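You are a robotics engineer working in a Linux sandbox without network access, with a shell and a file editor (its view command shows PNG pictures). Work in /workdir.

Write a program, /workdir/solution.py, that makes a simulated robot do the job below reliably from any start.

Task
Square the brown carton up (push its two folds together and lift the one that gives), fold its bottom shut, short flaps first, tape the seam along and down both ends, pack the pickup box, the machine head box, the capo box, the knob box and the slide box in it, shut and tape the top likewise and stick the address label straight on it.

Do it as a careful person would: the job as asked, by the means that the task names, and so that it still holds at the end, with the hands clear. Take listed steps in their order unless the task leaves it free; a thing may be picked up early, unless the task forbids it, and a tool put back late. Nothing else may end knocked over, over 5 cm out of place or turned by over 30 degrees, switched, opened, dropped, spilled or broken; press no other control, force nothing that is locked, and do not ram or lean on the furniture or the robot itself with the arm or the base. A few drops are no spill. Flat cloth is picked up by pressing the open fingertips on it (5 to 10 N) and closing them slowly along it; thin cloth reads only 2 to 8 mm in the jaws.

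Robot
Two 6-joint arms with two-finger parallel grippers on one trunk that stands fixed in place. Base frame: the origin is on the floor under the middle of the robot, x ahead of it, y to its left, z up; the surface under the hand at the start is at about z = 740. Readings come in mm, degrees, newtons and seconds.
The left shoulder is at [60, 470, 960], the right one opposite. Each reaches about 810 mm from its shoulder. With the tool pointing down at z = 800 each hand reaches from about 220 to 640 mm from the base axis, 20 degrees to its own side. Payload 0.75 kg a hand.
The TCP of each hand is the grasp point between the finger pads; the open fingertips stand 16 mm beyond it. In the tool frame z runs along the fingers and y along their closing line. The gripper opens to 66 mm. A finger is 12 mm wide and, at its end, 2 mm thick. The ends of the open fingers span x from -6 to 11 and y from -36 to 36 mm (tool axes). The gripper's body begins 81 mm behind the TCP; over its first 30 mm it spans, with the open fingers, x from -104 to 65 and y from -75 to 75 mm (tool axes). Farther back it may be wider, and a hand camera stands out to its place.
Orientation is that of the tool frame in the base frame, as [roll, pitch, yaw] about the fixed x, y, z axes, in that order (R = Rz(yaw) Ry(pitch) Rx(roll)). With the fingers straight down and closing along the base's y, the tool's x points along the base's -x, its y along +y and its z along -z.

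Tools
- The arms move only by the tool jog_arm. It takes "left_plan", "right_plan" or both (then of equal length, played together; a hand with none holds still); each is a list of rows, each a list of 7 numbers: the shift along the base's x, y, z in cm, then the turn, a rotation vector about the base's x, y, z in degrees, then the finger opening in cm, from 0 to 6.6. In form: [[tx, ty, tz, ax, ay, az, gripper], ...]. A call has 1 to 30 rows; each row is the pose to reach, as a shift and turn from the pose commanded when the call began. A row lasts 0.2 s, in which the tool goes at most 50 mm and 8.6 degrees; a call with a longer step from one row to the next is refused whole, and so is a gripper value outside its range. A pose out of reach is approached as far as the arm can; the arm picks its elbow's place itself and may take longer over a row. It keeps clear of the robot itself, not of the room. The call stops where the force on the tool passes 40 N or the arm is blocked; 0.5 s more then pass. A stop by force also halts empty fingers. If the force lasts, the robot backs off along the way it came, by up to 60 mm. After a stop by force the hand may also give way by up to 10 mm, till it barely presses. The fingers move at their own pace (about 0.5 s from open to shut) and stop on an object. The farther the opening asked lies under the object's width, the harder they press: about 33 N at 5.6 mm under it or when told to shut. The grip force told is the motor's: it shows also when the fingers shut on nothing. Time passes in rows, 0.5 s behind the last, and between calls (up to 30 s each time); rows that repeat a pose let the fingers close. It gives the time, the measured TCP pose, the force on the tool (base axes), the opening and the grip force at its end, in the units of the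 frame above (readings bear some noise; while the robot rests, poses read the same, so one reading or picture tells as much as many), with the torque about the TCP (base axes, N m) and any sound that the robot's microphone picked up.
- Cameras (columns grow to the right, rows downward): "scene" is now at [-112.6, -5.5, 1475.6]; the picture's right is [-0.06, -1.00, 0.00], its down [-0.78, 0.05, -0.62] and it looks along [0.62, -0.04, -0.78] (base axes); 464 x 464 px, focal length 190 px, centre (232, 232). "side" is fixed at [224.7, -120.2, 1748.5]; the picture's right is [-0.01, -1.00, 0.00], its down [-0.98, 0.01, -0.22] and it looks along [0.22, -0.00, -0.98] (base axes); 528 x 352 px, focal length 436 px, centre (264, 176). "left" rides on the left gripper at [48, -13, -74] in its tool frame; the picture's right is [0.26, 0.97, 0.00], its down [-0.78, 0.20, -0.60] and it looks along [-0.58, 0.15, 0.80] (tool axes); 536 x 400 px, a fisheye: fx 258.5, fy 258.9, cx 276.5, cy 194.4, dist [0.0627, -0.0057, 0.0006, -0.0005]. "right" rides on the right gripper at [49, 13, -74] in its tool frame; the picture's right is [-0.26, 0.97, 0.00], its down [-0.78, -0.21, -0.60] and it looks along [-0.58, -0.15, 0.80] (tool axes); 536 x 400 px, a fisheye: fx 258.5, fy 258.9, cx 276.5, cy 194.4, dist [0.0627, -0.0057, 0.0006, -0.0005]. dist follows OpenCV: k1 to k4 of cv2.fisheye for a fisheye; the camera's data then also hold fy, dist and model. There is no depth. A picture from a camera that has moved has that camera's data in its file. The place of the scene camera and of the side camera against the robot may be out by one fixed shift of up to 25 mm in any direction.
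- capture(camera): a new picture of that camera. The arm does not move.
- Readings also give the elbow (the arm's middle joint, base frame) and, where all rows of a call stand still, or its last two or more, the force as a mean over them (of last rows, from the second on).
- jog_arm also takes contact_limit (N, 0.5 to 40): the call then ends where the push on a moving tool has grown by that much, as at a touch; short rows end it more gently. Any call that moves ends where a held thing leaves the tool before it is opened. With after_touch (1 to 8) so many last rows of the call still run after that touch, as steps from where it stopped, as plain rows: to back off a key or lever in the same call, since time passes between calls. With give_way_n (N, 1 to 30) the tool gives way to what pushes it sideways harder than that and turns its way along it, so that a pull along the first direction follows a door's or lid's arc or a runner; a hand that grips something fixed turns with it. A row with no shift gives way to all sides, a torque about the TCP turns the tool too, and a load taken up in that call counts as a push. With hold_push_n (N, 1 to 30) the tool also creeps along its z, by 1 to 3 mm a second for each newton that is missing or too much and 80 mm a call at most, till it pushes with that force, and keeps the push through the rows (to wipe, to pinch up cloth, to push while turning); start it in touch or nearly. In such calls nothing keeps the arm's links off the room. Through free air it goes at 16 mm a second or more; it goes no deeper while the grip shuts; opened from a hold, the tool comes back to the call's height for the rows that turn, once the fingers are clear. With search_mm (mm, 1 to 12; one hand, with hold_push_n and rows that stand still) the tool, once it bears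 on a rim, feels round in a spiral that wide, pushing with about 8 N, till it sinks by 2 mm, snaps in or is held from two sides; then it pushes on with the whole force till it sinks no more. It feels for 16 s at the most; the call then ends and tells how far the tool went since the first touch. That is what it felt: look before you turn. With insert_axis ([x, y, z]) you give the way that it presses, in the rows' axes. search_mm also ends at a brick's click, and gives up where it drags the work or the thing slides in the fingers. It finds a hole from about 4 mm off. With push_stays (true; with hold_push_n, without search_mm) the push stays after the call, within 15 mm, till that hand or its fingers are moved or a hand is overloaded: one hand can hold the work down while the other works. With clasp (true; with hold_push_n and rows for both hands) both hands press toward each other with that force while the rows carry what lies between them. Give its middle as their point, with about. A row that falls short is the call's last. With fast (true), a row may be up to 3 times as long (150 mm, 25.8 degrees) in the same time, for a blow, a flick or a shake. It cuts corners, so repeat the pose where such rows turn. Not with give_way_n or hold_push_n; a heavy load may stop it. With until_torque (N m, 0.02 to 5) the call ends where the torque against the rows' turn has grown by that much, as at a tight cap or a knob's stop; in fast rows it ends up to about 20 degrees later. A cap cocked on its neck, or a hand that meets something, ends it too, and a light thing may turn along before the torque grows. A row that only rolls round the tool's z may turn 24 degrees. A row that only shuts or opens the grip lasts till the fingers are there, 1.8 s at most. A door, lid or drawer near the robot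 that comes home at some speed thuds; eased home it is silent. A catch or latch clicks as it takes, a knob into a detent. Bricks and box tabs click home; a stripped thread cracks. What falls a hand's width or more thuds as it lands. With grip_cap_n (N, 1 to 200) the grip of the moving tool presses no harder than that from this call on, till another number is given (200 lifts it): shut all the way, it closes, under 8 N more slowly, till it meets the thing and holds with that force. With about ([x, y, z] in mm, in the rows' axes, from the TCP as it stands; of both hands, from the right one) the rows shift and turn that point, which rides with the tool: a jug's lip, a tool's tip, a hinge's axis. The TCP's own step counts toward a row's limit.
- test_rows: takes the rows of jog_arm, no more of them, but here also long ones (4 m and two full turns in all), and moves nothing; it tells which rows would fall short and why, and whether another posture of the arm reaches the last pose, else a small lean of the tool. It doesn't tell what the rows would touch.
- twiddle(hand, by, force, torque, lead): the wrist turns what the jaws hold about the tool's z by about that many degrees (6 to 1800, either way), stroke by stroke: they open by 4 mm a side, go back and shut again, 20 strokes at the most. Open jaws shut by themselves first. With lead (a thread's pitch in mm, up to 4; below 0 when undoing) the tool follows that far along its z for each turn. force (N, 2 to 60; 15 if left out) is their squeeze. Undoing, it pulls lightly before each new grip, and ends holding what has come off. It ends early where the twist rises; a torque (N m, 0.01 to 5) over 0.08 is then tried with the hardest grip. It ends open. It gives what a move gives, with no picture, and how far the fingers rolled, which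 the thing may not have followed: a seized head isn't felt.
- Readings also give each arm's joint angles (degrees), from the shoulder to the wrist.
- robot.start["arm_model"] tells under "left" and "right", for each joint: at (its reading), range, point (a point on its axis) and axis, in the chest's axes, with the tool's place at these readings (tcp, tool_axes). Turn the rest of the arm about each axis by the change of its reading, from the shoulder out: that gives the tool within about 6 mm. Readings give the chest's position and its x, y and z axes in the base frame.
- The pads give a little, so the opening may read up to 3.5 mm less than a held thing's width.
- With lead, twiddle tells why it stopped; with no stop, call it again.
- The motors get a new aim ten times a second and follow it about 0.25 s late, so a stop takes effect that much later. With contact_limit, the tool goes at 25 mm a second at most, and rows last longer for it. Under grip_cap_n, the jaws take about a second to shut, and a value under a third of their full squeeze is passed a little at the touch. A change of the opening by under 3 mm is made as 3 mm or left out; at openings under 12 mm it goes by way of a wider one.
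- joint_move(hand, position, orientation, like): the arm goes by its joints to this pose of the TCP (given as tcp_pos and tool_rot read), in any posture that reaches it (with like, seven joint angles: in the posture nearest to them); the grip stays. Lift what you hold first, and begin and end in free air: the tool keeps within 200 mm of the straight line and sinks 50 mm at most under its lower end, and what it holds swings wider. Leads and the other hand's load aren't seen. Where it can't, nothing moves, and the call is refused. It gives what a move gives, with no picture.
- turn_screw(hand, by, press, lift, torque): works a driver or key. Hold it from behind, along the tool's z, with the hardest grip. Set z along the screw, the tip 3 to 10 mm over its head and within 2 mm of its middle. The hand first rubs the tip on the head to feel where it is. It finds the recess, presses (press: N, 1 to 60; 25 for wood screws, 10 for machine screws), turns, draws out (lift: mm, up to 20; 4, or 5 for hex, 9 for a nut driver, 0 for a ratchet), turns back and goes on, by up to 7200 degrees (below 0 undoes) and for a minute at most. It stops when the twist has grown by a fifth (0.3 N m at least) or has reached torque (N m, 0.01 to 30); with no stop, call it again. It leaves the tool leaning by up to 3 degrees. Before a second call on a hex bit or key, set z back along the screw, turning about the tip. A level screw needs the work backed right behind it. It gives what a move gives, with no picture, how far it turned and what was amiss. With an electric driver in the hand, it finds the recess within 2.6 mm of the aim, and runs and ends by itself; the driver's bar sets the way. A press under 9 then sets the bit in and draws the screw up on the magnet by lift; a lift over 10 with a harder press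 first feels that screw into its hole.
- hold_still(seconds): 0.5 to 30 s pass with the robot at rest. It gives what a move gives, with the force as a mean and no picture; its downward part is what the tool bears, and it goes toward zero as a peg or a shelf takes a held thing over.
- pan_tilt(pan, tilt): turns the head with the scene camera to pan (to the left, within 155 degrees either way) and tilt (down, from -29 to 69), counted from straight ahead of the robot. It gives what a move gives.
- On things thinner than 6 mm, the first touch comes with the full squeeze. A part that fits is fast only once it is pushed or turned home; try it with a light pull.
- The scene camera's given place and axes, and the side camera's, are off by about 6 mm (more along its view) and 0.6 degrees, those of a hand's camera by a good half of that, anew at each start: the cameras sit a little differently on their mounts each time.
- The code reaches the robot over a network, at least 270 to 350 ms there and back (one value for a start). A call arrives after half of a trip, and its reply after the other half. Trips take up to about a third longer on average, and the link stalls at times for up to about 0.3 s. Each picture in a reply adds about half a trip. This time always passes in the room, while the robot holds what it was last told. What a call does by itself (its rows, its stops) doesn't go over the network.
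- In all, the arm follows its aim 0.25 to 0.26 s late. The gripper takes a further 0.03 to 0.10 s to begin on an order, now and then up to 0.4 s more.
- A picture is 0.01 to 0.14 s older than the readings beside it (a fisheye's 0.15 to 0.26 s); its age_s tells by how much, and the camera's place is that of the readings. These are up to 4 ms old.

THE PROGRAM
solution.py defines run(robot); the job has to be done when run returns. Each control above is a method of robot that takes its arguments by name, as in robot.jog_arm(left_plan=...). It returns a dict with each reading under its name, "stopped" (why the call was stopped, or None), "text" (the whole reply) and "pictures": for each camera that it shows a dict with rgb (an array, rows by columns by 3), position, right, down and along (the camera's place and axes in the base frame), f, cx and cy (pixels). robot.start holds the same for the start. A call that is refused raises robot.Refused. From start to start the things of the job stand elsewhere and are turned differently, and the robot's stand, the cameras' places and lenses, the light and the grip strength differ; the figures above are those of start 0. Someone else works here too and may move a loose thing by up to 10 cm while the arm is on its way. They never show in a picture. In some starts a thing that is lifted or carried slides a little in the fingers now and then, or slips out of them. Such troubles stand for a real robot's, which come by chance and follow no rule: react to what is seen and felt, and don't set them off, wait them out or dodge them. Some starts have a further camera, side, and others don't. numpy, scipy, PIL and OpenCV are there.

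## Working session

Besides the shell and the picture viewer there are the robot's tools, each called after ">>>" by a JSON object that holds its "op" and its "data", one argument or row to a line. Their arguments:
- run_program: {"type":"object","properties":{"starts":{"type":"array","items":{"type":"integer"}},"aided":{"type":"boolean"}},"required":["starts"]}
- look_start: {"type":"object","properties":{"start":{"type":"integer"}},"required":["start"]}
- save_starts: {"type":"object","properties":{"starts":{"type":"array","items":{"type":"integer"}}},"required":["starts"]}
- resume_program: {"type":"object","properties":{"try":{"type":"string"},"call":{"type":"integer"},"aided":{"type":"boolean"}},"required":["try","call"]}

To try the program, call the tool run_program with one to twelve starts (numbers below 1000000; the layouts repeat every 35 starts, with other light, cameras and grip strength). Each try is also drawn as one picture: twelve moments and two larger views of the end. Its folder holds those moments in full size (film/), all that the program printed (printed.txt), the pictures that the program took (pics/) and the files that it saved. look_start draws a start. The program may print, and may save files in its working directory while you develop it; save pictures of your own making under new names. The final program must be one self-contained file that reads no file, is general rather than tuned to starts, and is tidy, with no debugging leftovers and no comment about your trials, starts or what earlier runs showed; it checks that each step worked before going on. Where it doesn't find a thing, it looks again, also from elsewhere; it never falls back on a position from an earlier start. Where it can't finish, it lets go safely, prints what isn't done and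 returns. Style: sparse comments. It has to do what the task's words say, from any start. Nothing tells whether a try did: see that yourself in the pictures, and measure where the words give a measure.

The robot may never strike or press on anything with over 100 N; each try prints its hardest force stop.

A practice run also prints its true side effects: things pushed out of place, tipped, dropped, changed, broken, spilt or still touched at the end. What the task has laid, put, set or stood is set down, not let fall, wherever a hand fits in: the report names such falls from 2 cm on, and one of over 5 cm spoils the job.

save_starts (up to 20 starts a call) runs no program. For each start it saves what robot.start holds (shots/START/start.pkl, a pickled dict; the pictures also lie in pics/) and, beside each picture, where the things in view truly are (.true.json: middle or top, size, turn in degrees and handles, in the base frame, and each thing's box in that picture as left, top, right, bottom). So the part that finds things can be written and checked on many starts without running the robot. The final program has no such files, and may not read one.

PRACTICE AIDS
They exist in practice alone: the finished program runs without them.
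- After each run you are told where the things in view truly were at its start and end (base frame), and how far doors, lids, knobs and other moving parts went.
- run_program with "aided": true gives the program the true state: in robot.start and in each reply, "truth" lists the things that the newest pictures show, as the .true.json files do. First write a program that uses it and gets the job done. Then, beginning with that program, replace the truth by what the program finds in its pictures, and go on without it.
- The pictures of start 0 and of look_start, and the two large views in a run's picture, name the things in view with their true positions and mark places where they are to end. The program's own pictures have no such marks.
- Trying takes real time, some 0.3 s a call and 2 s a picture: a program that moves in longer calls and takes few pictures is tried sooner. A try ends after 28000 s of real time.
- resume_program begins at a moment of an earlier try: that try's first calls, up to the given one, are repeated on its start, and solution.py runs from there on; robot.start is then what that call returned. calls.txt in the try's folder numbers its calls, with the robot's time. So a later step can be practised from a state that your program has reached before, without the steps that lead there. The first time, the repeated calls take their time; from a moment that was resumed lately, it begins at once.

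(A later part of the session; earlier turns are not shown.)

```bash
cd /workdir; cat dev/job.py
```

```text
# ---------------------------------------------------------------- the job

GUN_BALLS = np.array([(*ROLL, 62), (*ROLLER, 30), (90, -30, 0, 35), (-130, -18, 0, 20)], float)
ON_SIDE = Pose((0, HIGH / 2 - 64, WIDE + 2))
STACKS = (("machine head box", "capo box", "knob box"), ("pickup box", "slide box"))


class Job:
    awkward = False

    def __init__(self, robot):
        self.rig = Rig(robot)
        self.left, self.right = self.rig.arms
        self.room, self.eyes = self.rig.room, Eyes(self.rig)
        self.hold = self.first_hold = self.gun_home = self.sticker = self.work = self.lying = self.flat = None
        self.packed, self.claims = {}, {}

    @property
    def carton(self):
        return self.eyes.carton

    def steps(self):
        return [("find the things", self.eyes.survey), ("make room", self.make_room), ("square the carton up", self.square),
                ("stand it bottom up", self.upend), ("fold the bottom shut", self.fold_shut), ("tape the bottom", self.tape),
                ("turn it on its side", self.turn_on_side), ("stand it upright", self.upend), ("spread the flaps", self.spread),
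                ("pack the boxes", self.pack), ("fold the top shut", self.fold_shut), ("tape the top", self.tape),
                ("stick the label on", self.label)]

    def do(self, step):
        self.retry(lambda _: step() or True, 3, "a move keeps failing")

    def let_go(self):
        """Set down what the hands hold, and take them away."""
        failures = (Trouble, self.rig.robot.Refused)
        with suppress(*failures):
            self.retry(self.return_gun, 2, "the tape gun isn't put back")
        for arm in self.rig.arms:
            with suppress(*failures):
                if arm.load:
                    self.rig.move({arm: arm.aim - EZ * (arm.aim.p[2] - TABLE - 15)}, step=5, contact_limit=10)
            arm.bear()
            self.rig.fingers(arm, max(30, min(66, arm.width + 20)))
        with suppress(*failures):
            self.draw_back()
            self.eyes.stand_back()

    # -- small means

    def retry(self, action, times, failure):
        """Repeat an action till it tells that its aim is reached."""
        for attempt in range(times):
            try:
                if action(attempt):
                    return
            except Mishap as mishap:
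                print("trying again:", mishap)
                log('MISHAP', mishap)
                self.awkward = isinstance(mishap, Awkward)
                self.draw_back()
        raise Trouble(failure)

    def draw_back(self):
        for arm in self.rig.arms:
            back, up = -arm.aim.R[:, 2] * 35, EZ * 65
            for shifts in ((back, back + up), (back + up,), (up,), (back,)):
                way = [arm.aim + shift for shift in shifts]
                if arm.aim.p[2] < 1020 and arm.follow(dense([arm.aim, *way])):
                    with suppress(Mishap):
                        self.rig.move({arm: way}, step=12)
                    break

    def together(self, ways, **options):
        """Both hands through their legs at once, whatever the legs' lengths."""
        count = max(map(len, ways.values()))
        self.rig.move({arm: [way[min(k, len(way) - 1)] for k in range(count)] for arm, way in ways.items()}, **options)

    def feel(self, poses, push):
        """Go down from some poses till each hand bears with some force on what lies there. Gives the further shifts."""
        idle, shifts = {arm: arm.force[2] for arm in poses}, {arm: np.zeros(3) for arm in poses}
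        for _ in range(4 if DRY else 8):
            lacking = {arm: push - (arm.force[2] - idle[arm]) for arm in poses if arm.force[2] - idle[arm] < push - 2}
            if not lacking:
                break
            for arm in lacking:
                shifts[arm] = shifts[arm] - EZ * np.clip(lacking[arm] / 2.5, 2, 4)
            self.rig.move({arm: poses[arm] + shifts[arm] for arm in lacking})
        return shifts

    def bear_on(self, arm, deepest, push):
        """Go on toward a pose in steps, till the hand bears down with some force."""
        for pose in dense([arm.aim, deepest], 4)[1:]:
            if arm.force[2] < push:
                self.rig.move({arm: pose})

    def heard(self):
        return re.findall(r"rip|snap", " ".join(self.rig.sounds))

    # -- the small boxes

    def outline(self, pose, size, ends=0.0, sides=0.0):
        """Points all over a box's top, with margins."""
        return pose @ np.array([(x * (size[0] / 2 + ends), y * (size[1] / 2 + sides), size[2] / 2 - 8)
                                for x in np.linspace(-1, 1, 5) for y in np.linspace(-1, 1, 4)])

    def spots(self, name, centre, claimed=False):
        """Free places for a box on the table, the nearest to a point first."""
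        size, free = self.eyes.sizes[name], self.eyes.free & ~np.asarray(claimed)
        blocks = [block for other, block in self.room.items() if other not in ("table", "stand", name)]
        fingers = [(box, V(36, self.eyes.sizes[other][1] + 44, 80)) for other, box in self.eyes.boxes.items() if other != name]
        gaps, clear = gauge(blocks), gauge(blocks + fingers)
        grid = GRID[::3, ::3][ndimage.binary_erosion(free, iterations=5)[::3, ::3]] + EZ * (TABLE + size[2] / 2)
        grid = grid[(clear(dots(grid)) > size[1] / 2) & (grid[:, 0] < 620)]
        for point in sorted(grid, key=lambda p: np.linalg.norm(p[:2] - centre)):
            for spot in (place(*point, yaw) for yaw in range(0, 360, 30)):
                outline = self.outline(spot, size, 6, 6)
                if (charted(free, outline[None]).all() and clear(dots(outline)).min() > 3
                        and gaps(dots(self.outline(spot, size, -20, 20))).min() > 3):
                    yield spot

    def reachable(self, arm, tool, name, limit=28, ignore=(), height=85):
        return bool(arm.postures(tool)) and self.rig.rate(arm, [tool + EZ * height, tool], ("table", name, *ignore))[0] < limit

    def pickable(self, name, arm, box=None, limit=28, packing=False):
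        """The holds by which an arm can take a box, those with room for the fingers first."""
        box, size = box or self.eyes.boxes[name], self.eyes.sizes[name]
        gaps = self.room.gauge(("table", name))
        rooms = [(gaps(finger_balls(box @ hold, min(66, size[1] + 24))).min(), hold) for hold in box_holds(size, packing)]
        for room, hold in sorted(rooms, key=lambda pair: pair[0] < 3):
            if room > -4 and self.reachable(arm, box @ hold, name, limit):
                yield hold

    def pick(self, name, arm, hold):
        """Grip a box. False where it lies otherwise than was thought."""
        size, box, rig = self.eyes.sizes[name], self.eyes.boxes[name], self.rig
        rig.begin(arm, [[[box @ hold + EZ * 85, box @ hold]]], min(66, size[1] + 24), ("table", name))
        for height, slack in ((32, 25), (0, 7)):
            rig.settle(arm)
            seen = self.eyes.look_at_box(name, arm)
            if seen is None or max(seen.gap(box)) > slack or np.any(self.eyes.sizes[name] != size):
                self.draw_back()
                return False
            box = seen
            rig.move({arm: box @ hold + EZ * height}, step=16 if height else 8)
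        if DRY: globals()["HELD"] = size[1]
        if not size[1] - 7 < rig.fingers(arm, 0) < size[1] + 6:
            rig.fingers(arm, 66)
            raise Mishap(f"the {name} isn't gripped")
        note(self, 'gripped ' + name, arm)
        del self.room[name]
        middle = hold.inv() @ (V(-1, 0, 1)[:, None] * EX * (size[0] - size[1]) / 2)
        arm.bear(0.1, np.column_stack([middle, [size[1] * 0.65] * 3]))
        return True

    def set_down(self, name, arm, hold, goal, ignore=()):
        rig, tool = self.rig, goal() @ hold
        above = 968 - tool.p[2] if ignore else 70
        rig.begin(arm, [[[tool + EZ * above, tool + EZ * 20]]], None, ("table", *BOXES, *ignore))
        rig.settle(arm)
        hold = self.eyes.box_in_hand(name, arm, hold)
        tool = goal(arm) @ hold
        rig.move({arm: [tool + EZ * above, tool + EZ * 22]}, step=12)
        rig.settle(arm)
        note(self, 'over', arm)
        rig.move({arm: tool - EZ * 2}, step=5)
        note(self, 'down', arm)
        if arm.now.p[2] > tool.p[2] + 14:
            raise Mishap(f"the {name} doesn't go down")
        self.eyes.put_box(name, arm.now @ hold.inv())
        arm.bear()
        rig.fingers(arm, min(66, self.eyes.sizes[name][1] + 16))
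        with suppress(Mishap):
            rig.move({arm: tool + EZ * above}, step=15)

    def carry(self, name, arm, hold, goal, ignore=()):
        """Take a box and set it down where goal() tells, or else back where it was. Tells whether it got there."""
        if not self.pick(name, arm, hold):
            return False
        size, origin = self.eyes.sizes[name], self.eyes.boxes[name]
        for attempt in range(5):
            try:
                self.rig.move({arm: arm.aim + EZ * max(0, (845 if attempt == 0 else 968) - arm.aim.p[2])}, step=16)
                self.set_down(name, arm, hold, *((goal, ignore) if attempt < 3 else (lambda *_: origin,)))
                return attempt < 3
            except Mishap as mishap:
                print("trying again:", mishap)
                log('CARRY', mishap, arm.width)
                if self.rig.fingers(arm, 0) < size[1] - 9:
                    arm.bear()
                    self.eyes.put_box(name, arm.now @ hold.inv())
                    raise Mishap(f"the {name} has slipped out") from None
        raise Trouble(f"the {name} can't be set down")

    def relocate(self, name, centre, claimed=False, suits=None):
        """Move a box to a free place on the table with whichever arm can."""
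        suits = suits or (lambda spot: any(self.pickable(name, self.left, spot, 16)))
        for arm in self.rig.arms:
            holds = list(islice(self.pickable(name, arm), 6))
            for spot in islice(self.spots(name, centre, claimed), 400) if holds else ():
                hold = next((hold for hold in holds if self.reachable(arm, spot @ hold, name, 22)), None)
                if hold and suits(spot):
                    log('relocate', name, arm.name, self.eyes.boxes[name].p, spot.p, spot.yaw)
                    self.eyes.stand_back(self.rig.other(arm))
                    self.carry(name, arm, hold, lambda *_: spot)
                    return True
        return False

    def rake(self, name):
        """Draw a box nearer that neither hand can take, clear of the other boxes if that can be done."""
        box, size, rig, ignore = self.eyes.boxes[name], self.eyes.sizes[name], self.rig, ("table", name)
        for shoved, swerve, hook, arm in product(((), BOXES), (0, 30, -30, 55, -55), (True, False), rig.arms):
            out = Rz(swerve) @ unit((box.p - arm.shoulder) * V(1, 1, 0))
            ahead = self.outline(box - out * 55, size)
            if self.room.gauge((*ignore, *shoved))(dots(ahead)).min() < 0 or not charted(self.eyes.top, ahead[None] - EX * 25).all():
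                continue
            plan = rig.choose(arm, rake_plans(arm, box, size, hook, out), ignore)[1]
            if plan:
                log('rake', name, arm.name, swerve, hook, len(shoved))
                self.eyes.stand_back(rig.other(arm))
                rig.begin(arm, [plan], 66, ignore)
                seen = self.eyes.look_at_box(name, arm)
                if seen and seen.gap(box)[0] < 12:
                    near, down, pull, leave = rig.begin(arm, rake_plans(arm, seen, size, hook, out), 0, ignore)
                    rig.move({arm: near[1]})
                    rig.settle(arm)
                    rig.move({arm: down[0] + EZ * (0 if hook else 12)}, step=6)
                    deeper = np.zeros(3) if hook else self.feel({arm: arm.aim}, 9)[arm] + EZ * 12
                    note(self, 'raking', arm)
                    rig.move({arm: [pull[0] + deeper] + leave}, step=6)
                    self.eyes.put_box(name, seen - out * 48)
                return True
        return False

    def clear(self, views=None):
        """Bring the boxes off the parts of the table that are claimed, and within the left hand's reach."""
        claimed = np.any(list(self.claims.values()), axis=0)
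        covered = lambda name: charted(claimed, self.outline(self.eyes.boxes[name], self.eyes.sizes[name])[None]).sum()

        def step(attempt):
            self.eyes.look_at_boxes(None if attempt else views)
            far = [name for name in self.eyes.boxes if "flat" in self.claims and not any(self.pickable(name, self.left))]
            names = sorted((name for name in self.eyes.boxes if covered(name) or name in far), key=covered)
            log('in the way', names, [(n, self.eyes.boxes[n].p, round(self.eyes.boxes[n].yaw)) for n in far])
            return not (any(self.relocate(name, V(380, 260), claimed) for name in names)
                        or any(self.relocate(name, V(300, 20)) for name in far)
                        or any(self.rake(name) for name in far))
        self.retry(step, 24, "the boxes are in the carton's way")

    # -- making room

    def site(self, name, spots, sweep, tasks):
        """Claim the best of some places for a stage of the work. The places come as (cost, pose);
        sweep(pose) gives the points that the carton passes, tasks(pose) what the arms are to do."""
        ignore = ("table", "carton", *BOXES)
        gaps, best = self.room.gauge(ignore + ("stand",)), (np.inf, None, None)
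        for cost, spot in sorted(spots, key=lambda pair: pair[0]):
            if cost >= best[0]:
                break
            shapes = [dots(sweep(spot))]
            gap = gaps(shapes[0]).min()
            cost += max(0, 30 - gap) + 5 * max(0, 14 - gap)
            for arm, plans in tasks(spot):
                if cost < best[0]:
                    more, _, path = self.rig.choose(arm, plans, ignore)
                    cost += more
                    shapes += [np.vstack([arm.balls(q) for q in path])] if path else []
            best = min(best, (cost, spot, shapes), key=lambda b: b[0])
        if best[1] is None:
            raise Trouble("there is no room to work on the carton")
        log('site', name, round(best[0]), best[1].p, round(best[1].yaw), round(gaps(best[2][0]).min()))
        ring = np.array([Rz(a) @ EX for a in range(0, 360, 30)])
        low = [balls[balls[:, 2] - balls[:, 3] < TABLE + 52] for balls in best[2]]
        self.claims[name] = np.any([patch((balls[:, None, :3] + ring * (balls[:, None, 3:] + 20)).reshape(-1, 3))
                                    for balls in low if len(balls)], axis=0)
        return best[1]

    def lay_out(self):
        """Choose where the carton is to stand, to lie on its side and to be opened."""
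        left, right, now = self.left, self.right, self.carton.frame

        def standing(spot):
            low, high = spot + EZ * UPRIGHT, spot + EZ * BOTTOM_UP
            yield from ((left, short_flap_plans(rim)) for rim in (low, high))
< truncated lines 285-524 >
...arton()
            if carton.flaps[2:].max() < -8:
                return True
            legs = {arm: rig.begin(arm, spread_plans(arm, carton.frame, max(angle, -4)), 0, ("carton",))
                    for arm, angle in zip(rig.arms, carton.flaps[:1:-1])}
            rig.settle(*rig.arms)
            for k in range(3):
                rig.move({arm: legs[arm][k] for arm in legs}, step=8)
                note(self, f'spread{k}', *rig.arms)
            self.eyes.expect(flaps=(0, 0, -18, -18))
        self.retry(step, 5, "the flaps don't stay open")

    def fold_shut(self):
        def step(_):
            carton = self.find_carton()
            if carton.flaps[2:].min() > 40:
                return True
            if carton.flaps[2] < 30:
                self.fold_short_and_near()
            self.fold_far()
        self.retry(step, 6, "the flaps don't stay folded")

    def fold_short_and_near(self):
        rig, left, right, carton = self.rig, self.left, self.right, self.carton
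        first = rig.begin(left, short_flap_plans(carton.frame), 66, ("carton",))
        second = rig.begin(right, wedge_plans(carton.frame), 66, ("carton",))
        rig.settle(left, right)
        way = [first[1][1] + EZ * 50] * 2 + first[1][2:] if carton.flaps[0] > 25 else first[0][1:] + first[1]
        self.together({left: way, right: second[0][1:] + second[1]}, step=8)
        note(self, 'short flaps', left, right)
        rig.move({right: second[2]}, step=5)
        note(self, 'wedge', left, right)
        rig.move({left: first[2]}, step=12)
        self.eyes.expect(flaps=(90, 90, *carton.flaps[2:]))
        rig.begin(left, near_flap_plans(carton.frame, carton.flaps[2]), 66, ("carton",))
        carton = self.eyes.look_at_carton()
        if carton.flaps[:2].min() < 72:
            raise Mishap("a short flap has sprung up")

    def fold_far(self):
        rig, left, right = self.rig, self.left, self.right
        near, fold, leave = rig.begin(left, near_flap_plans(self.carton.frame, self.carton.flaps[2]), 66, ("carton",))
        rig.move({left: near[1:] + fold}, step=8)
        note(self, 'near flap', left, right)
        rig.move({right: right.aim + V(0, 0, max(0, self.carton.frame.p[2] + 112 - right.aim.p[2]))}, step=12)
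        self.eyes.expect(flaps=(90, 90, 90, self.carton.flaps[3]))
        carton = self.eyes.look_at_carton()
        near, fold, back = rig.begin(right, far_flap_plans(carton.frame, carton.flaps[3]), 0, ("carton",))
        rig.move({right: near[1:] + fold}, step=6)
        note(self, 'far flap', left, right)
        rig.move({right: back}, step=12)
        rig.move({left: leave}, step=8)
        self.eyes.expect(flaps=(90, 90, 50, 50))

    # -- taping

    def fetch_gun(self):
        rig, arm, gun = self.rig, self.right, self.eyes.look_at_gun()
        plans = inside(gun.inv(), [rig.begin(arm, gun_plans(gun), 55, ("gun", "table"))])
        for slack in (25, 7):
            rig.settle(arm)
            if max(self.eyes.look_at_gun().gap(gun)) > slack:
                raise Mishap("the tape gun has moved")
            gun = self.eyes.gun
            near, grip, lift = inside(gun, plans)[0]
            rig.move({arm: near[1] if slack > 10 else grip}, step=10)
        if not 15 < rig.fingers(arm, 0) < 45 and not DRY:
            rig.fingers(arm, 55)
            raise Mishap("the tape gun isn't gripped")
        note(self, 'gun gripped', arm)
        del self.room["gun"], self.room["gun handle"]
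        gun = gun.turned(EZ * (heading(grip[0].R[:, 2]) - gun.yaw), arm.now.p)
        self.first_hold, self.gun_home = gun.inv() @ arm.now, self.gun_home or gun
        self.carry_gun(self.first_hold)
        rig.move({arm: lift}, step=10, swing=4)
        note(self, 'hoisted', arm)

    def carry_gun(self, hold):
        """Take note of how the gun lies in the hand. False where it has turned far from how it was gripped."""
        self.hold = hold
        self.right.bear(0.5, np.column_stack([hold.inv() @ GUN_BALLS[:, :3], GUN_BALLS[:, 3]]))
        return hold.gap(self.first_hold)[1] < 16

    def has_gun(self):
        if self.hold and self.right.width < 10 and not DRY:
            self.eyes.put_gun(place(*(self.right.now @ self.hold.inv()).p[:2], self.gun_home.p[2], self.gun_home.yaw))
            self.right.bear()
            self.hold = None
            self.eyes.stand_back()
        return self.hold is not None

    def return_gun(self, _=0):
        rig, arm = self.rig, self.right
        if self.gun_home is None:
            return True
        if not self.has_gun():
            self.fetch_gun()

        def plans():
            # A gun that hangs askew turns back in the fingers as the table takes it.
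            last = self.hold if self.carry_gun(self.hold) else self.first_hold
            return [[[pose @ self.hold.toward(last, k / 5) for k, pose in enumerate(way[::-1])]] for way in hoists(self.gun_home)]
        rig.begin(arm, plans(), None, ("table",))
        self.hold = self.eyes.gun_in_hand(arm, self.hold)
        down, = rig.begin(arm, plans(), None, ("table",))
        rig.settle(arm)
        rig.move({arm: down[1:]}, step=10, swing=4)
        rig.move({arm: down[-1] - EZ * 7}, step=4)
        note(self, 'gun down', arm)
        arm.bear()
        self.eyes.put_gun(self.gun_home)
        self.hold = self.gun_home = None
        rig.fingers(arm, 55)
        with suppress(Mishap):
            rig.move({arm: arm.aim + EZ * 63})
        return True

    def tape(self):
        def step(attempt):
            if attempt:
                self.fold_shut()
            try:
                self.retry(self.start_tape, 4, "the tape doesn't take")
                self.run_tape()
            except Trouble as trouble:
                print("trying again:", trouble)
                log('MISHAP', trouble)
                self.draw_back()
            self.retry(self.return_gun, 4, "the tape gun isn't put back")
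            self.eyes.stand_back()
            along, down_ends = self.eyes.seam_taped()
            if along and not down_ends and attempt >= 2:
                print("not made sure: the tape down the ends")
            return along and (down_ends or attempt >= 2)
        self.retry(step, 5, "the seam isn't taped")

    def tape_way(self):
        plans = tape_plans(self.carton.frame, self.hold)
        for k, plan in enumerate(plans):
            if self.rig.rate(self.right, sum(plan, []), ("carton",), lenient=True)[0] < 60:
                log('tape way', k, round(self.rig.rate(self.right, sum(plan, []), ("carton",), lenient=True)[0]))
                return plan
        return plans[-1]

    def start_tape(self, attempt):
        """With the flaps held down, press the tape's end on the carton's wall and draw it up to the rim."""
        rig, left, right, eyes = self.rig, self.left, self.right, self.eyes
        if not self.has_gun():
            self.fetch_gun()
        for _ in range(3):
            rig.begin(right, [self.tape_way()], None, ("carton",))
            views, hold = eyes.see(), self.hold
            if not self.carry_gun(eyes.gun_in_hand(right, hold, views)) and attempt != 2:
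                self.return_gun()
                raise Mishap("the tape gun has turned in the fingers")
            if max(hold.gap(self.hold)) < 4:
                break
        eyes.look_at_carton(views)
        near, press, _ = rig.begin(left, span_plans(self.carton.frame), 66, ("carton",))
        rig.settle(left)
        rig.move({left: near[1:] + press}, step=8)
        note(self, 'span', left)
        eyes.expect(flaps=(90, 90, 90, 90))
        if eyes.look_at_carton().flaps[2:].min() < 75:
            raise Mishap("the long flaps aren't pressed down")
        near, start = self.tape_way()[:2]
        rig.move({right: near[:2]}, step=15)
        rig.settle(right)
        rig.sounds.clear()
        for harder in (0, 8):
            rig.move({right: near[2:] + [pose - self.carton.frame.R[:, 0] * harder for pose in start]}, step=4)
            note(self, 'tape', right, roller=True)
            if "rip" in self.heard() or DRY:
                return True
        rig.move({right: near[1]}, step=8)
        raise Mishap("no tape comes off the roll")

    def run_tape(self):
        """Once the tape sticks, the gun has to go on to where it cuts it."""
        rig, left, right = self.rig, self.left, self.right

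        def roll(poses, step):
            for pose in poses:
                with suppress(Mishap):
                    rig.move({right: pose}, step=step, swing=step / 2)
                note(self, 'tape', right, roller=True)
        first, *rest = self.tape_way()[2:]
        roll(first, 5)
        try:
            rig.move({left: left.aim + EZ * 70}, step=8)
            ahead = np.vstack([right.balls(q) for q in (right.follow(dense(sum(rest, [right.aim]))) or [right.q])[::3]])
            rig.begin(left, steady_plans(self.carton.frame), 22, ("carton",), ahead)
            self.eyes.look_at_carton()
            _, touch, (firm,), _ = rig.begin(left, steady_plans(self.carton.frame), 22, ("carton",), ahead)
            rig.move({left: touch}, step=6)
            self.bear_on(left, firm, 12)
            note(self, 'steady', left)
        except Mishap as mishap:
            print("going on with the carton not held:", mishap)
            self.eyes.stand_back(left)
        second, wall, off = self.tape_way()[3:]
        roll(second, 5)
        for harder in (0, 7, 14):
            down = [pose + self.carton.frame.R[:, 0] * harder for pose in wall]
            roll(down[1::-1] if harder else down[:1], 5)
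            rig.sounds.clear()
            roll(down[1:], 5)
            if "rip" in self.heard() or DRY:
                break
        roll(off, 6)
        rig.move({left: left.aim + EZ * 78}, step=10)
        self.eyes.stand_back(left)

    # -- packing

    def pack(self):
        self.claims.clear()
        for name in BOXES:
            self.retry(lambda _: self.pack_box(name), 8, f"the {name} isn't packed")

    def pack_box(self, name):
        eyes, arm = self.eyes, self.right
        eyes.look_at_boxes()
        size, side = eyes.sizes[name], int(name in STACKS[1])
        floor = sum(eyes.sizes[other][2] for other in STACKS[side] if other in self.packed)

        def goal(watcher=None, hold=None):
            if watcher:
                eyes.look_at_carton()
            return self.carton.frame @ place((2 * side - 1) * (40 + min(16, size[0] / 2 - 18)), 0,
                                             6 - HIGH + floor + size[2] / 2, end + 180 * (1 - side))

        for hold in self.pickable(name, arm, packing=True):
            end = 0 if hold.p[0] < 0 else 180
            if self.reachable(arm, goal() @ hold, name, ignore=("carton",), height=180):
                self.eyes.stand_back(self.left)
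                if self.carry(name, arm, hold, goal, ("carton",)):
                    self.packed[name] = eyes.boxes.pop(name)
                    del self.room[name]
                    return True
                return False
        # The left hand brings it, or else a box that is in the way, to where the right hand can take it.
        centre = V(295, 5)
        others = sorted(set(eyes.boxes) - {name}, key=lambda other: np.linalg.norm(eyes.boxes[other].p[:2] - centre))
        hand_over = lambda limit: self.relocate(
            name, centre, suits=lambda spot: spot.p[1] < 90 and any(self.pickable(name, arm, spot, limit, True)))
        if not (hand_over(12) or any(self.relocate(other, V(380, 300)) for other in others
                                     if np.linalg.norm(eyes.boxes[other].p[:2] - centre) < 140)
                or hand_over(24) or self.rake(name)):
            raise Trouble(f"the {name} is out of reach")

    # -- the label

    def label(self):
        self.retry(self.peel, 5, "the label isn't taken")
        self.retry(self.lay, 3, "the label isn't laid on")
        self.retry(self.smooth, 3, "the label isn't pressed down")

    def plan_label(self, label):
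        """Which hand is to take the label and how, and where the carton must stand for that."""
        rig, ways = self.rig, []
        for cost, work in sorted(around(self.work, (0, 35), (0, -45, -75), (0, -15)), key=lambda pair: pair[0]):
            self.room["carton"] = Carton(work + EZ * UPRIGHT, True, 90, [90] * 4, True).block()
            for arm in rig.arms:
                spot = label_spot(work + EZ * UPRIGHT, arm)
                base = cost - 3 * arm.side + rig.choose(rig.other(arm), dab_plans(spot, (52, -50)), ("carton",))[0]
                ways += [(base + hold.gap(label_holds()[0])[0] + rig.choose(arm, [peel_plan(label, hold)], ("feeder",))[0]
                          + rig.choose(arm, [lay_plan(spot, hold)], ("carton",))[0], work, arm, hold) for hold in label_holds()]
            if min(way[0] for way in ways) < cost + 40:
                break
        self.eyes.expect()
        return min(ways, key=lambda way: way[0])[1:]

    def peel(self, attempt):
        rig, eyes = self.rig, self.eyes
        self.work, *self.sticker = self.plan_label(eyes.look_at_label())
        arm, hold = self.sticker
        self.find_carton()
        label = eyes.look_at_label()
        rig.begin(arm, [peel_plan(label, hold)], 30, ("feeder",))
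        rig.settle(arm)
        near, pinch, peel = rig.begin(arm, [peel_plan(eyes.look_at_label(), hold)], 30, ("feeder",))
        rig.move({arm: near[1]}, step=10)
        rig.settle(arm)
        rig.move({arm: pinch[0] + eyes.label.R[:, 0] * 2 * attempt}, step=8)
        rig.fingers(arm, 0)
        rig.move({arm: peel}, step=6)
        return not eyes.label_on_feeder()

    def lay(self, _):
        rig, (arm, hold) = self.rig, self.sticker
        other = rig.other(arm)
        rig.begin(arm, [lay_plan(label_spot(self.carton.frame, arm), hold)], None, ("carton",))
        self.eyes.look_at_carton()
        near, lay, leave = lay_plan(label_spot(self.carton.frame, arm), hold)
        rig.move({arm: near[1]})
        rig.settle(arm)
        rig.move({arm: lay}, step=6)
        note(self, 'laid', arm)
        near, dabs, _ = rig.begin(other, dab_plans(label_spot(self.carton.frame, arm), (46, 30, 14, 0)), 0, ("carton",))
        rig.move({other: near[1]})
        rig.settle(other)
        rig.move({other: dabs}, step=7)
        rig.fingers(arm, 14)
        rig.move({arm: leave}, step=5)
        rig.move({other: other.aim + EZ * 25})
        return True

    def smooth(self, attempt):
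        rig, arm = self.rig, self.sticker[0]
        other = rig.other(arm)
        self.eyes.stand_back(*[arm, other][:attempt + 1])
        self.eyes.look_at_carton()
        near, dabs, leave = rig.begin(other, dab_plans(label_spot(self.carton.frame, arm), (-7, -17, -28, -39, -50, 7, 22, 38, 52)), 0, ("carton",))
        rig.move({other: near[1:] + dabs + leave}, step=7)
        self.eyes.stand_back()
        return self.eyes.label_on_carton(label_spot(self.carton.frame, arm))
```

```bash
cd /workdir; sed -n 283,526p dev/job.py
```

```text
            low, high = spot + EZ * UPRIGHT, spot + EZ * BOTTOM_UP
            yield from ((left, short_flap_plans(rim)) for rim in (low, high))
            yield from ((left, near_flap_plans(low, -18)), (left, span_plans(low)), (left, steady_plans(low)))
            yield from ((right, far_flap_plans(low, -18)), (right, wedge_plans(low)))
            yield from ((arm, spread_plans(arm, low, 0)) for arm in (left, right))
        self.work = self.site("standing", around(WORK, (0, -12), (0, -15, -30), (0, -5)),
                              lambda spot: Carton(spot + EZ * UPRIGHT, True, 90, (0, 0, -30, -30), True).sweep([spot, spot]), standing)

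        shut = Carton(self.work + EZ * BOTTOM_UP, True, 90, [90] * 4)
        upright, turning = self.work + EZ * UPRIGHT, lambda spot: (shut.frame - EZ * 64, spot @ ON_SIDE, 90)
        self.lying = self.site(
            "lying", around(place(452, -170, TABLE, -66), (0, -15, -30), (0, -15, -30, -45, -60), (0, 7, 14)),
            lambda spot: np.vstack([shut.sweep(clasp_way(*turning(spot))),
                                    Carton(spot, floored=True).sweep(swing_way(Carton(spot, floored=True), upright))]),
            lambda spot: [(arm, clasp_plans(arm, *turning(spot))) for arm in (left, right)]
            + [(right, swing_plans(Carton(spot, floored=True), upright))])

        corners = cuboid((408, 264, 0))[0] + EX * WIDE
        moved = lambda spot: np.linalg.norm(spot @ corners - now @ corners, axis=1).mean()
        spots = [place(x, y, TABLE, yaw) for x in range(350, 451, 20) for y in range(-310, 21, 15)
                 for yaw in {np.clip(now.yaw, -100, -76), -104, -96, -88, -76}]
        self.flat = self.site(
            "flat", [(0, now)] + [(4 + moved(spot) / 12, spot) for spot in spots],
            lambda spot: np.vstack([self.carton.sweep([now, spot], spot is not now),
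                                    Carton(spot).sweep(swing_way(Carton(spot), shut.frame))]),
            lambda spot: [(left, stop_plans(spot)), (right, prise_plans(spot, 44)), (left, crease_plans(spot)),
                          (right, swing_plans(Carton(spot, skew=86), shut.frame))])

    def make_room(self):
        self.eyes.look_at_carton()
        self.lay_out()
        self.clear()

        def step(attempt):
            now = self.find_carton().frame
            gap, twist = now.gap(self.flat)
            if gap < 12 + 3 * attempt and twist < 5 + attempt:
                return True
            self.drag(now, self.flat, twist > 4 + attempt)
        self.retry(step, 7, "the flat carton doesn't slide")

    def drag(self, start, goal, turning):
        rig, ignore = self.rig, ("table", "carton")
        goal = start.toward(goal, min(1, 35 / max(start.gap(goal)[1], 1)))
        plans = {self.left: drag_plans(self.left, start, goal, (-70, -105)), self.right: drag_plans(self.right, start, goal, (190, 150))}
        if not turning or any(rig.choose(arm, plans[arm], ignore)[1] is None for arm in plans):
            middle = V(WIDE, 0, 0)
            goal = start + (goal @ middle - start @ middle)
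            plans = {self.right: drag_plans(self.right, start, goal, [WIDE])}
        legs = {arm: rig.begin(arm, plans[arm], 40, ignore) for arm in plans}
        rig.move({arm: legs[arm][0] for arm in legs}, step=15)
        deeper = self.feel({arm: legs[arm][0][-1] for arm in legs}, 11)
        note(self, 'drag1', *legs)
        rig.move({arm: [pose + deeper[arm] for pose in legs[arm][1]] for arm in legs}, step=8)
        note(self, 'drag2', *legs)
        rig.move({arm: legs[arm][2] for arm in legs}, step=12)
        self.eyes.expect(frame=goal)

    # -- squaring up

    def square(self):
        def step(attempt):
            skew = self.find_carton().skew
            if skew > 82 - max(0, attempt - 1):
                return True
            stop = self.set_stop()
            if skew < 22:
                self.prise(stop, attempt)
            self.crease(stop)
        self.retry(step, 9, "the carton doesn't square up")

    def approach(self, arm, plans, grip):
        """Go to the start of some plans, look at the carton from there and correct the start."""
        self.rig.begin(arm, plans(self.carton), grip, ("table", "carton"))
        self.rig.settle(arm)
        return self.rig.begin(arm, plans(self.eyes.look_at_carton()), grip, ("table", "carton"))

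    def skim(self, arm, near, down, ahead, height):
        """Fingers that are pressed along the table jam, so they feel for it and then go at a height over it."""
        self.rig.move({arm: near}, step=12)
        self.rig.settle(arm)
        self.rig.move({arm: down}, step=4)
        clear = EZ * (np.clip(arm.now.p[2] - down.p[2], 0, 11) + height)
        note(self, 'felt', arm)
        self.rig.move({arm: [down + clear, ahead + clear]}, step=4)
        return clear

    def set_stop(self):
        near, (down, ahead), (upright,), leave = self.approach(self.left, lambda tube: stop_plans(tube.frame), 0)
        ahead = ahead if self.carton.skew < 22 else upright
        self.skim(self.left, near[1], down, ahead, 3)
        self.rig.move({self.left: ahead}, step=4)
        note(self, 'stop', self.left)
        return upright, leave

    def prise(self, stop, attempt):
        rig, left, right = self.rig, self.left, self.right
        near, touch, lift, swing, leave = self.approach(right, lambda tube: prise_plans(tube.frame, 44 + 4 * min(attempt, 3)), 66)
        self.skim(right, near[1], *touch, (-2.5, -4.5, -1)[attempt % 3])
        note(self, 'touch', left, right)
        rig.move({right: lift}, step=4)
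        note(self, 'lifted', left, right)
        if (right.now.p - right.aim.p) @ self.carton.frame.R[:, 0] > 30:
            rig.move({right: lift[::-1] + [near[1]]}, step=10)
            raise Mishap("the fold doesn't lift")
        self.together({left: [stop[0]], right: swing}, step=8)
        note(self, 'swung', left, right)
        self.eyes.expect(skew=30)
        rig.move({right: leave + [leave[-1] + EZ * 40]}, step=10)

    def crease(self, stop):
        rig, left, right = self.rig, self.left, self.right
        near, cradle, (firm,), leave = self.approach(right, lambda tube: cradle_plans(tube.frame, tube.skew), 45)
        if self.carton.skew < 20:
            raise Mishap("the carton has fallen flat")
        rig.move({right: near[1]}, step=12)
        rig.settle(right)
        rig.move({right: cradle}, step=6)
        note(self, 'arc', left, right)
        self.bear_on(right, firm, 19)
        note(self, 'cradled', left, right)
        rig.move({left: stop[1]}, step=10)
        self.eyes.expect(skew=90)
        near, fold, back = self.approach(left, lambda tube: crease_plans(tube.frame), 0)
        if abs(self.carton.skew - 90) < 12:
            self.bear_on(right, firm + self.carton.frame.R[:, 0] * np.clip(2.5 * (self.carton.skew - 91), -10, 10), 27)
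            note(self, 'firm', right)
            rig.move({left: near + fold}, step=8)
            note(self, 'creased', left, right)
            rig.move({left: back}, step=12)
            self.eyes.expect(skew=85, flaps=(48, 0, 0, 0))
        rig.move({right: leave}, step=5)

    # -- turning it

    def swings(self, carton, goal):
        """Plans to carry the carton by a flap that keep it clear of what stands near, if there are any."""
        gaps = self.room.gauge(("table", "stand", "carton"))

        def cost(swerve):
            gap = gaps(dots(carton.sweep(swing_way(carton, goal, swerve), 2))).min()
            return np.linalg.norm(swerve) / 6 + 2 * max(0, 20 - gap)
        swerves = sorted(map(np.array, product((0, -30), (0, -35, -70, 35), (0, 20))), key=cost)
        for limit, swerve in product((40, np.inf), swerves):
            plans = swing_plans(carton, goal, swerve)
            if self.rig.choose(self.right, plans, ("carton",), lenient=True)[0] < limit:
                log('swerve', swerve, round(cost(swerve)))
                return plans
        return None

    def swing(self, carton, goal):
        """Carry the carton by a flap till it is as a goal has it. False where the arm can't."""
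        rig, arm, plans = self.rig, self.right, self.swings(carton, goal.rim)
        if not plans:
            return False
        back, (pinch,), carry, (down,), leave = rig.begin(arm, plans, 34, ("carton",))
        rig.settle(arm)
        rig.move({arm: pinch}, step=10)
        if not 0.5 < rig.fingers(arm, 0) < 7 and not DRY:
            rig.fingers(arm, 34)
            rig.move({arm: back})
            raise Mishap("the flap isn't gripped")
        arm.bear(0.1)
        try:
            rig.move({arm: carry}, step=10, swing=4)
            note(self, 'upended', arm)
            rig.move({arm: down - EZ * 2}, step=4)
        finally:
            arm.bear()
            rig.fingers(arm, 34)
            self.eyes.expect(**vars(goal))
        rig.move({arm: leave}, step=12)
        return True

    def upend(self):
        def step(_):
            carton = self.find_carton()
            if carton.standing:
                self.claims.pop("lying" if carton.floored else "flat", None)
                return True
            rim = self.work + EZ * (UPRIGHT if carton.floored else BOTTOM_UP)
            if not self.swing(carton, carton.but(frame=rim, standing=True)):
                raise Awkward("the right arm can't stand the carton up from there")
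        self.retry(step, 6, "the carton isn't stood on end")

    def clasp(self, start, end, quarter=0):
        rig = self.rig
        legs = {arm: rig.begin(arm, clasp_plans(arm, start, end, quarter), 0, ("carton",)) for arm in rig.arms}
        rig.move({arm: legs[arm][0][1] for arm in legs})
        rig.settle(*rig.arms)
        rig.move({arm: legs[arm][1] for arm in legs}, step=3)
        note(self, 'clasp0', *rig.arms)
        # Fingertips that press too hard lodge in the card, so the squeeze is set by how far the arms give.
        inward = {arm: start.R[:, 0] * arm.side for arm in legs}
        more = (13 - sum((arm.aim.p - arm.now.p) @ inward[arm] for arm in legs)) / 2
        squeeze = {arm: Pose(arm.aim.R.T @ inward[arm] * more) for arm in legs}
        for k, size in ((1, 3), (2, 10), (3, 4)):
            rig.move({arm: [pose @ squeeze[arm] for pose in legs[arm][k]] for arm in legs}, step=size, swing=4)
            note(self, f'clasp{k}', *rig.arms)
        rig.move({arm: arm.now for arm in legs}, step=4)
        note(self, 'eased', *rig.arms)
        rig.move({arm: [pose + (arm.aim.p - legs[arm][3][0].p) for pose in legs[arm][4]] for arm in legs}, step=8)
        note(self, 'let go', *rig.arms)

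    def find_carton(self):
        """Look at the carton, and set it back if it has got away from where the hands can work on it."""
        for _ in range(3):
            self.eyes.stand_back()
            views = self.eyes.see()
            carton = self.eyes.look_at_carton(views)
            if self.claims:
                self.clear(views)
            goal = self.work + EZ * (carton.frame.p[2] - TABLE) if carton.standing else self.lying if carton.floored else self.flat
            slack = (8, 3) if self.awkward else (30, 9) if carton.standing else (np.inf, np.inf)
            self.awkward = False
            if np.all(np.less(carton.frame.gap(goal), slack)):
                break
            limp = not carton.floored and carton.flaps[:2].min() < 70
            if carton.skew < 65 and not carton.standing:
                self.drag(carton.frame, goal, carton.frame.gap(goal)[1] > 4)
            elif not (limp and self.swing(carton, carton.but(frame=goal))):
                middle = EZ * (-45 if carton.standing else WIDE)
                self.clasp(carton.frame + middle, goal + middle)
                self.eyes.expect(frame=goal)
        return carton

    def turn_on_side(self):
        def step(_):
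            carton = self.find_carton()
            if not carton.standing:
                return True
            self.clasp(carton.frame - EZ * 64, self.lying @ ON_SIDE, 90)
            self.eyes.expect(frame=self.lying, standing=False, flaps=(0, 0, 0, 0), floored=True)
        self.retry(step, 6, "the carton isn't turned over")

    # -- flaps

    def spread(self):
        rig = self.rig

        def step(_):
            carton = self.find_carton()
            if carton.flaps[2:].max() < -8:
                return True
```

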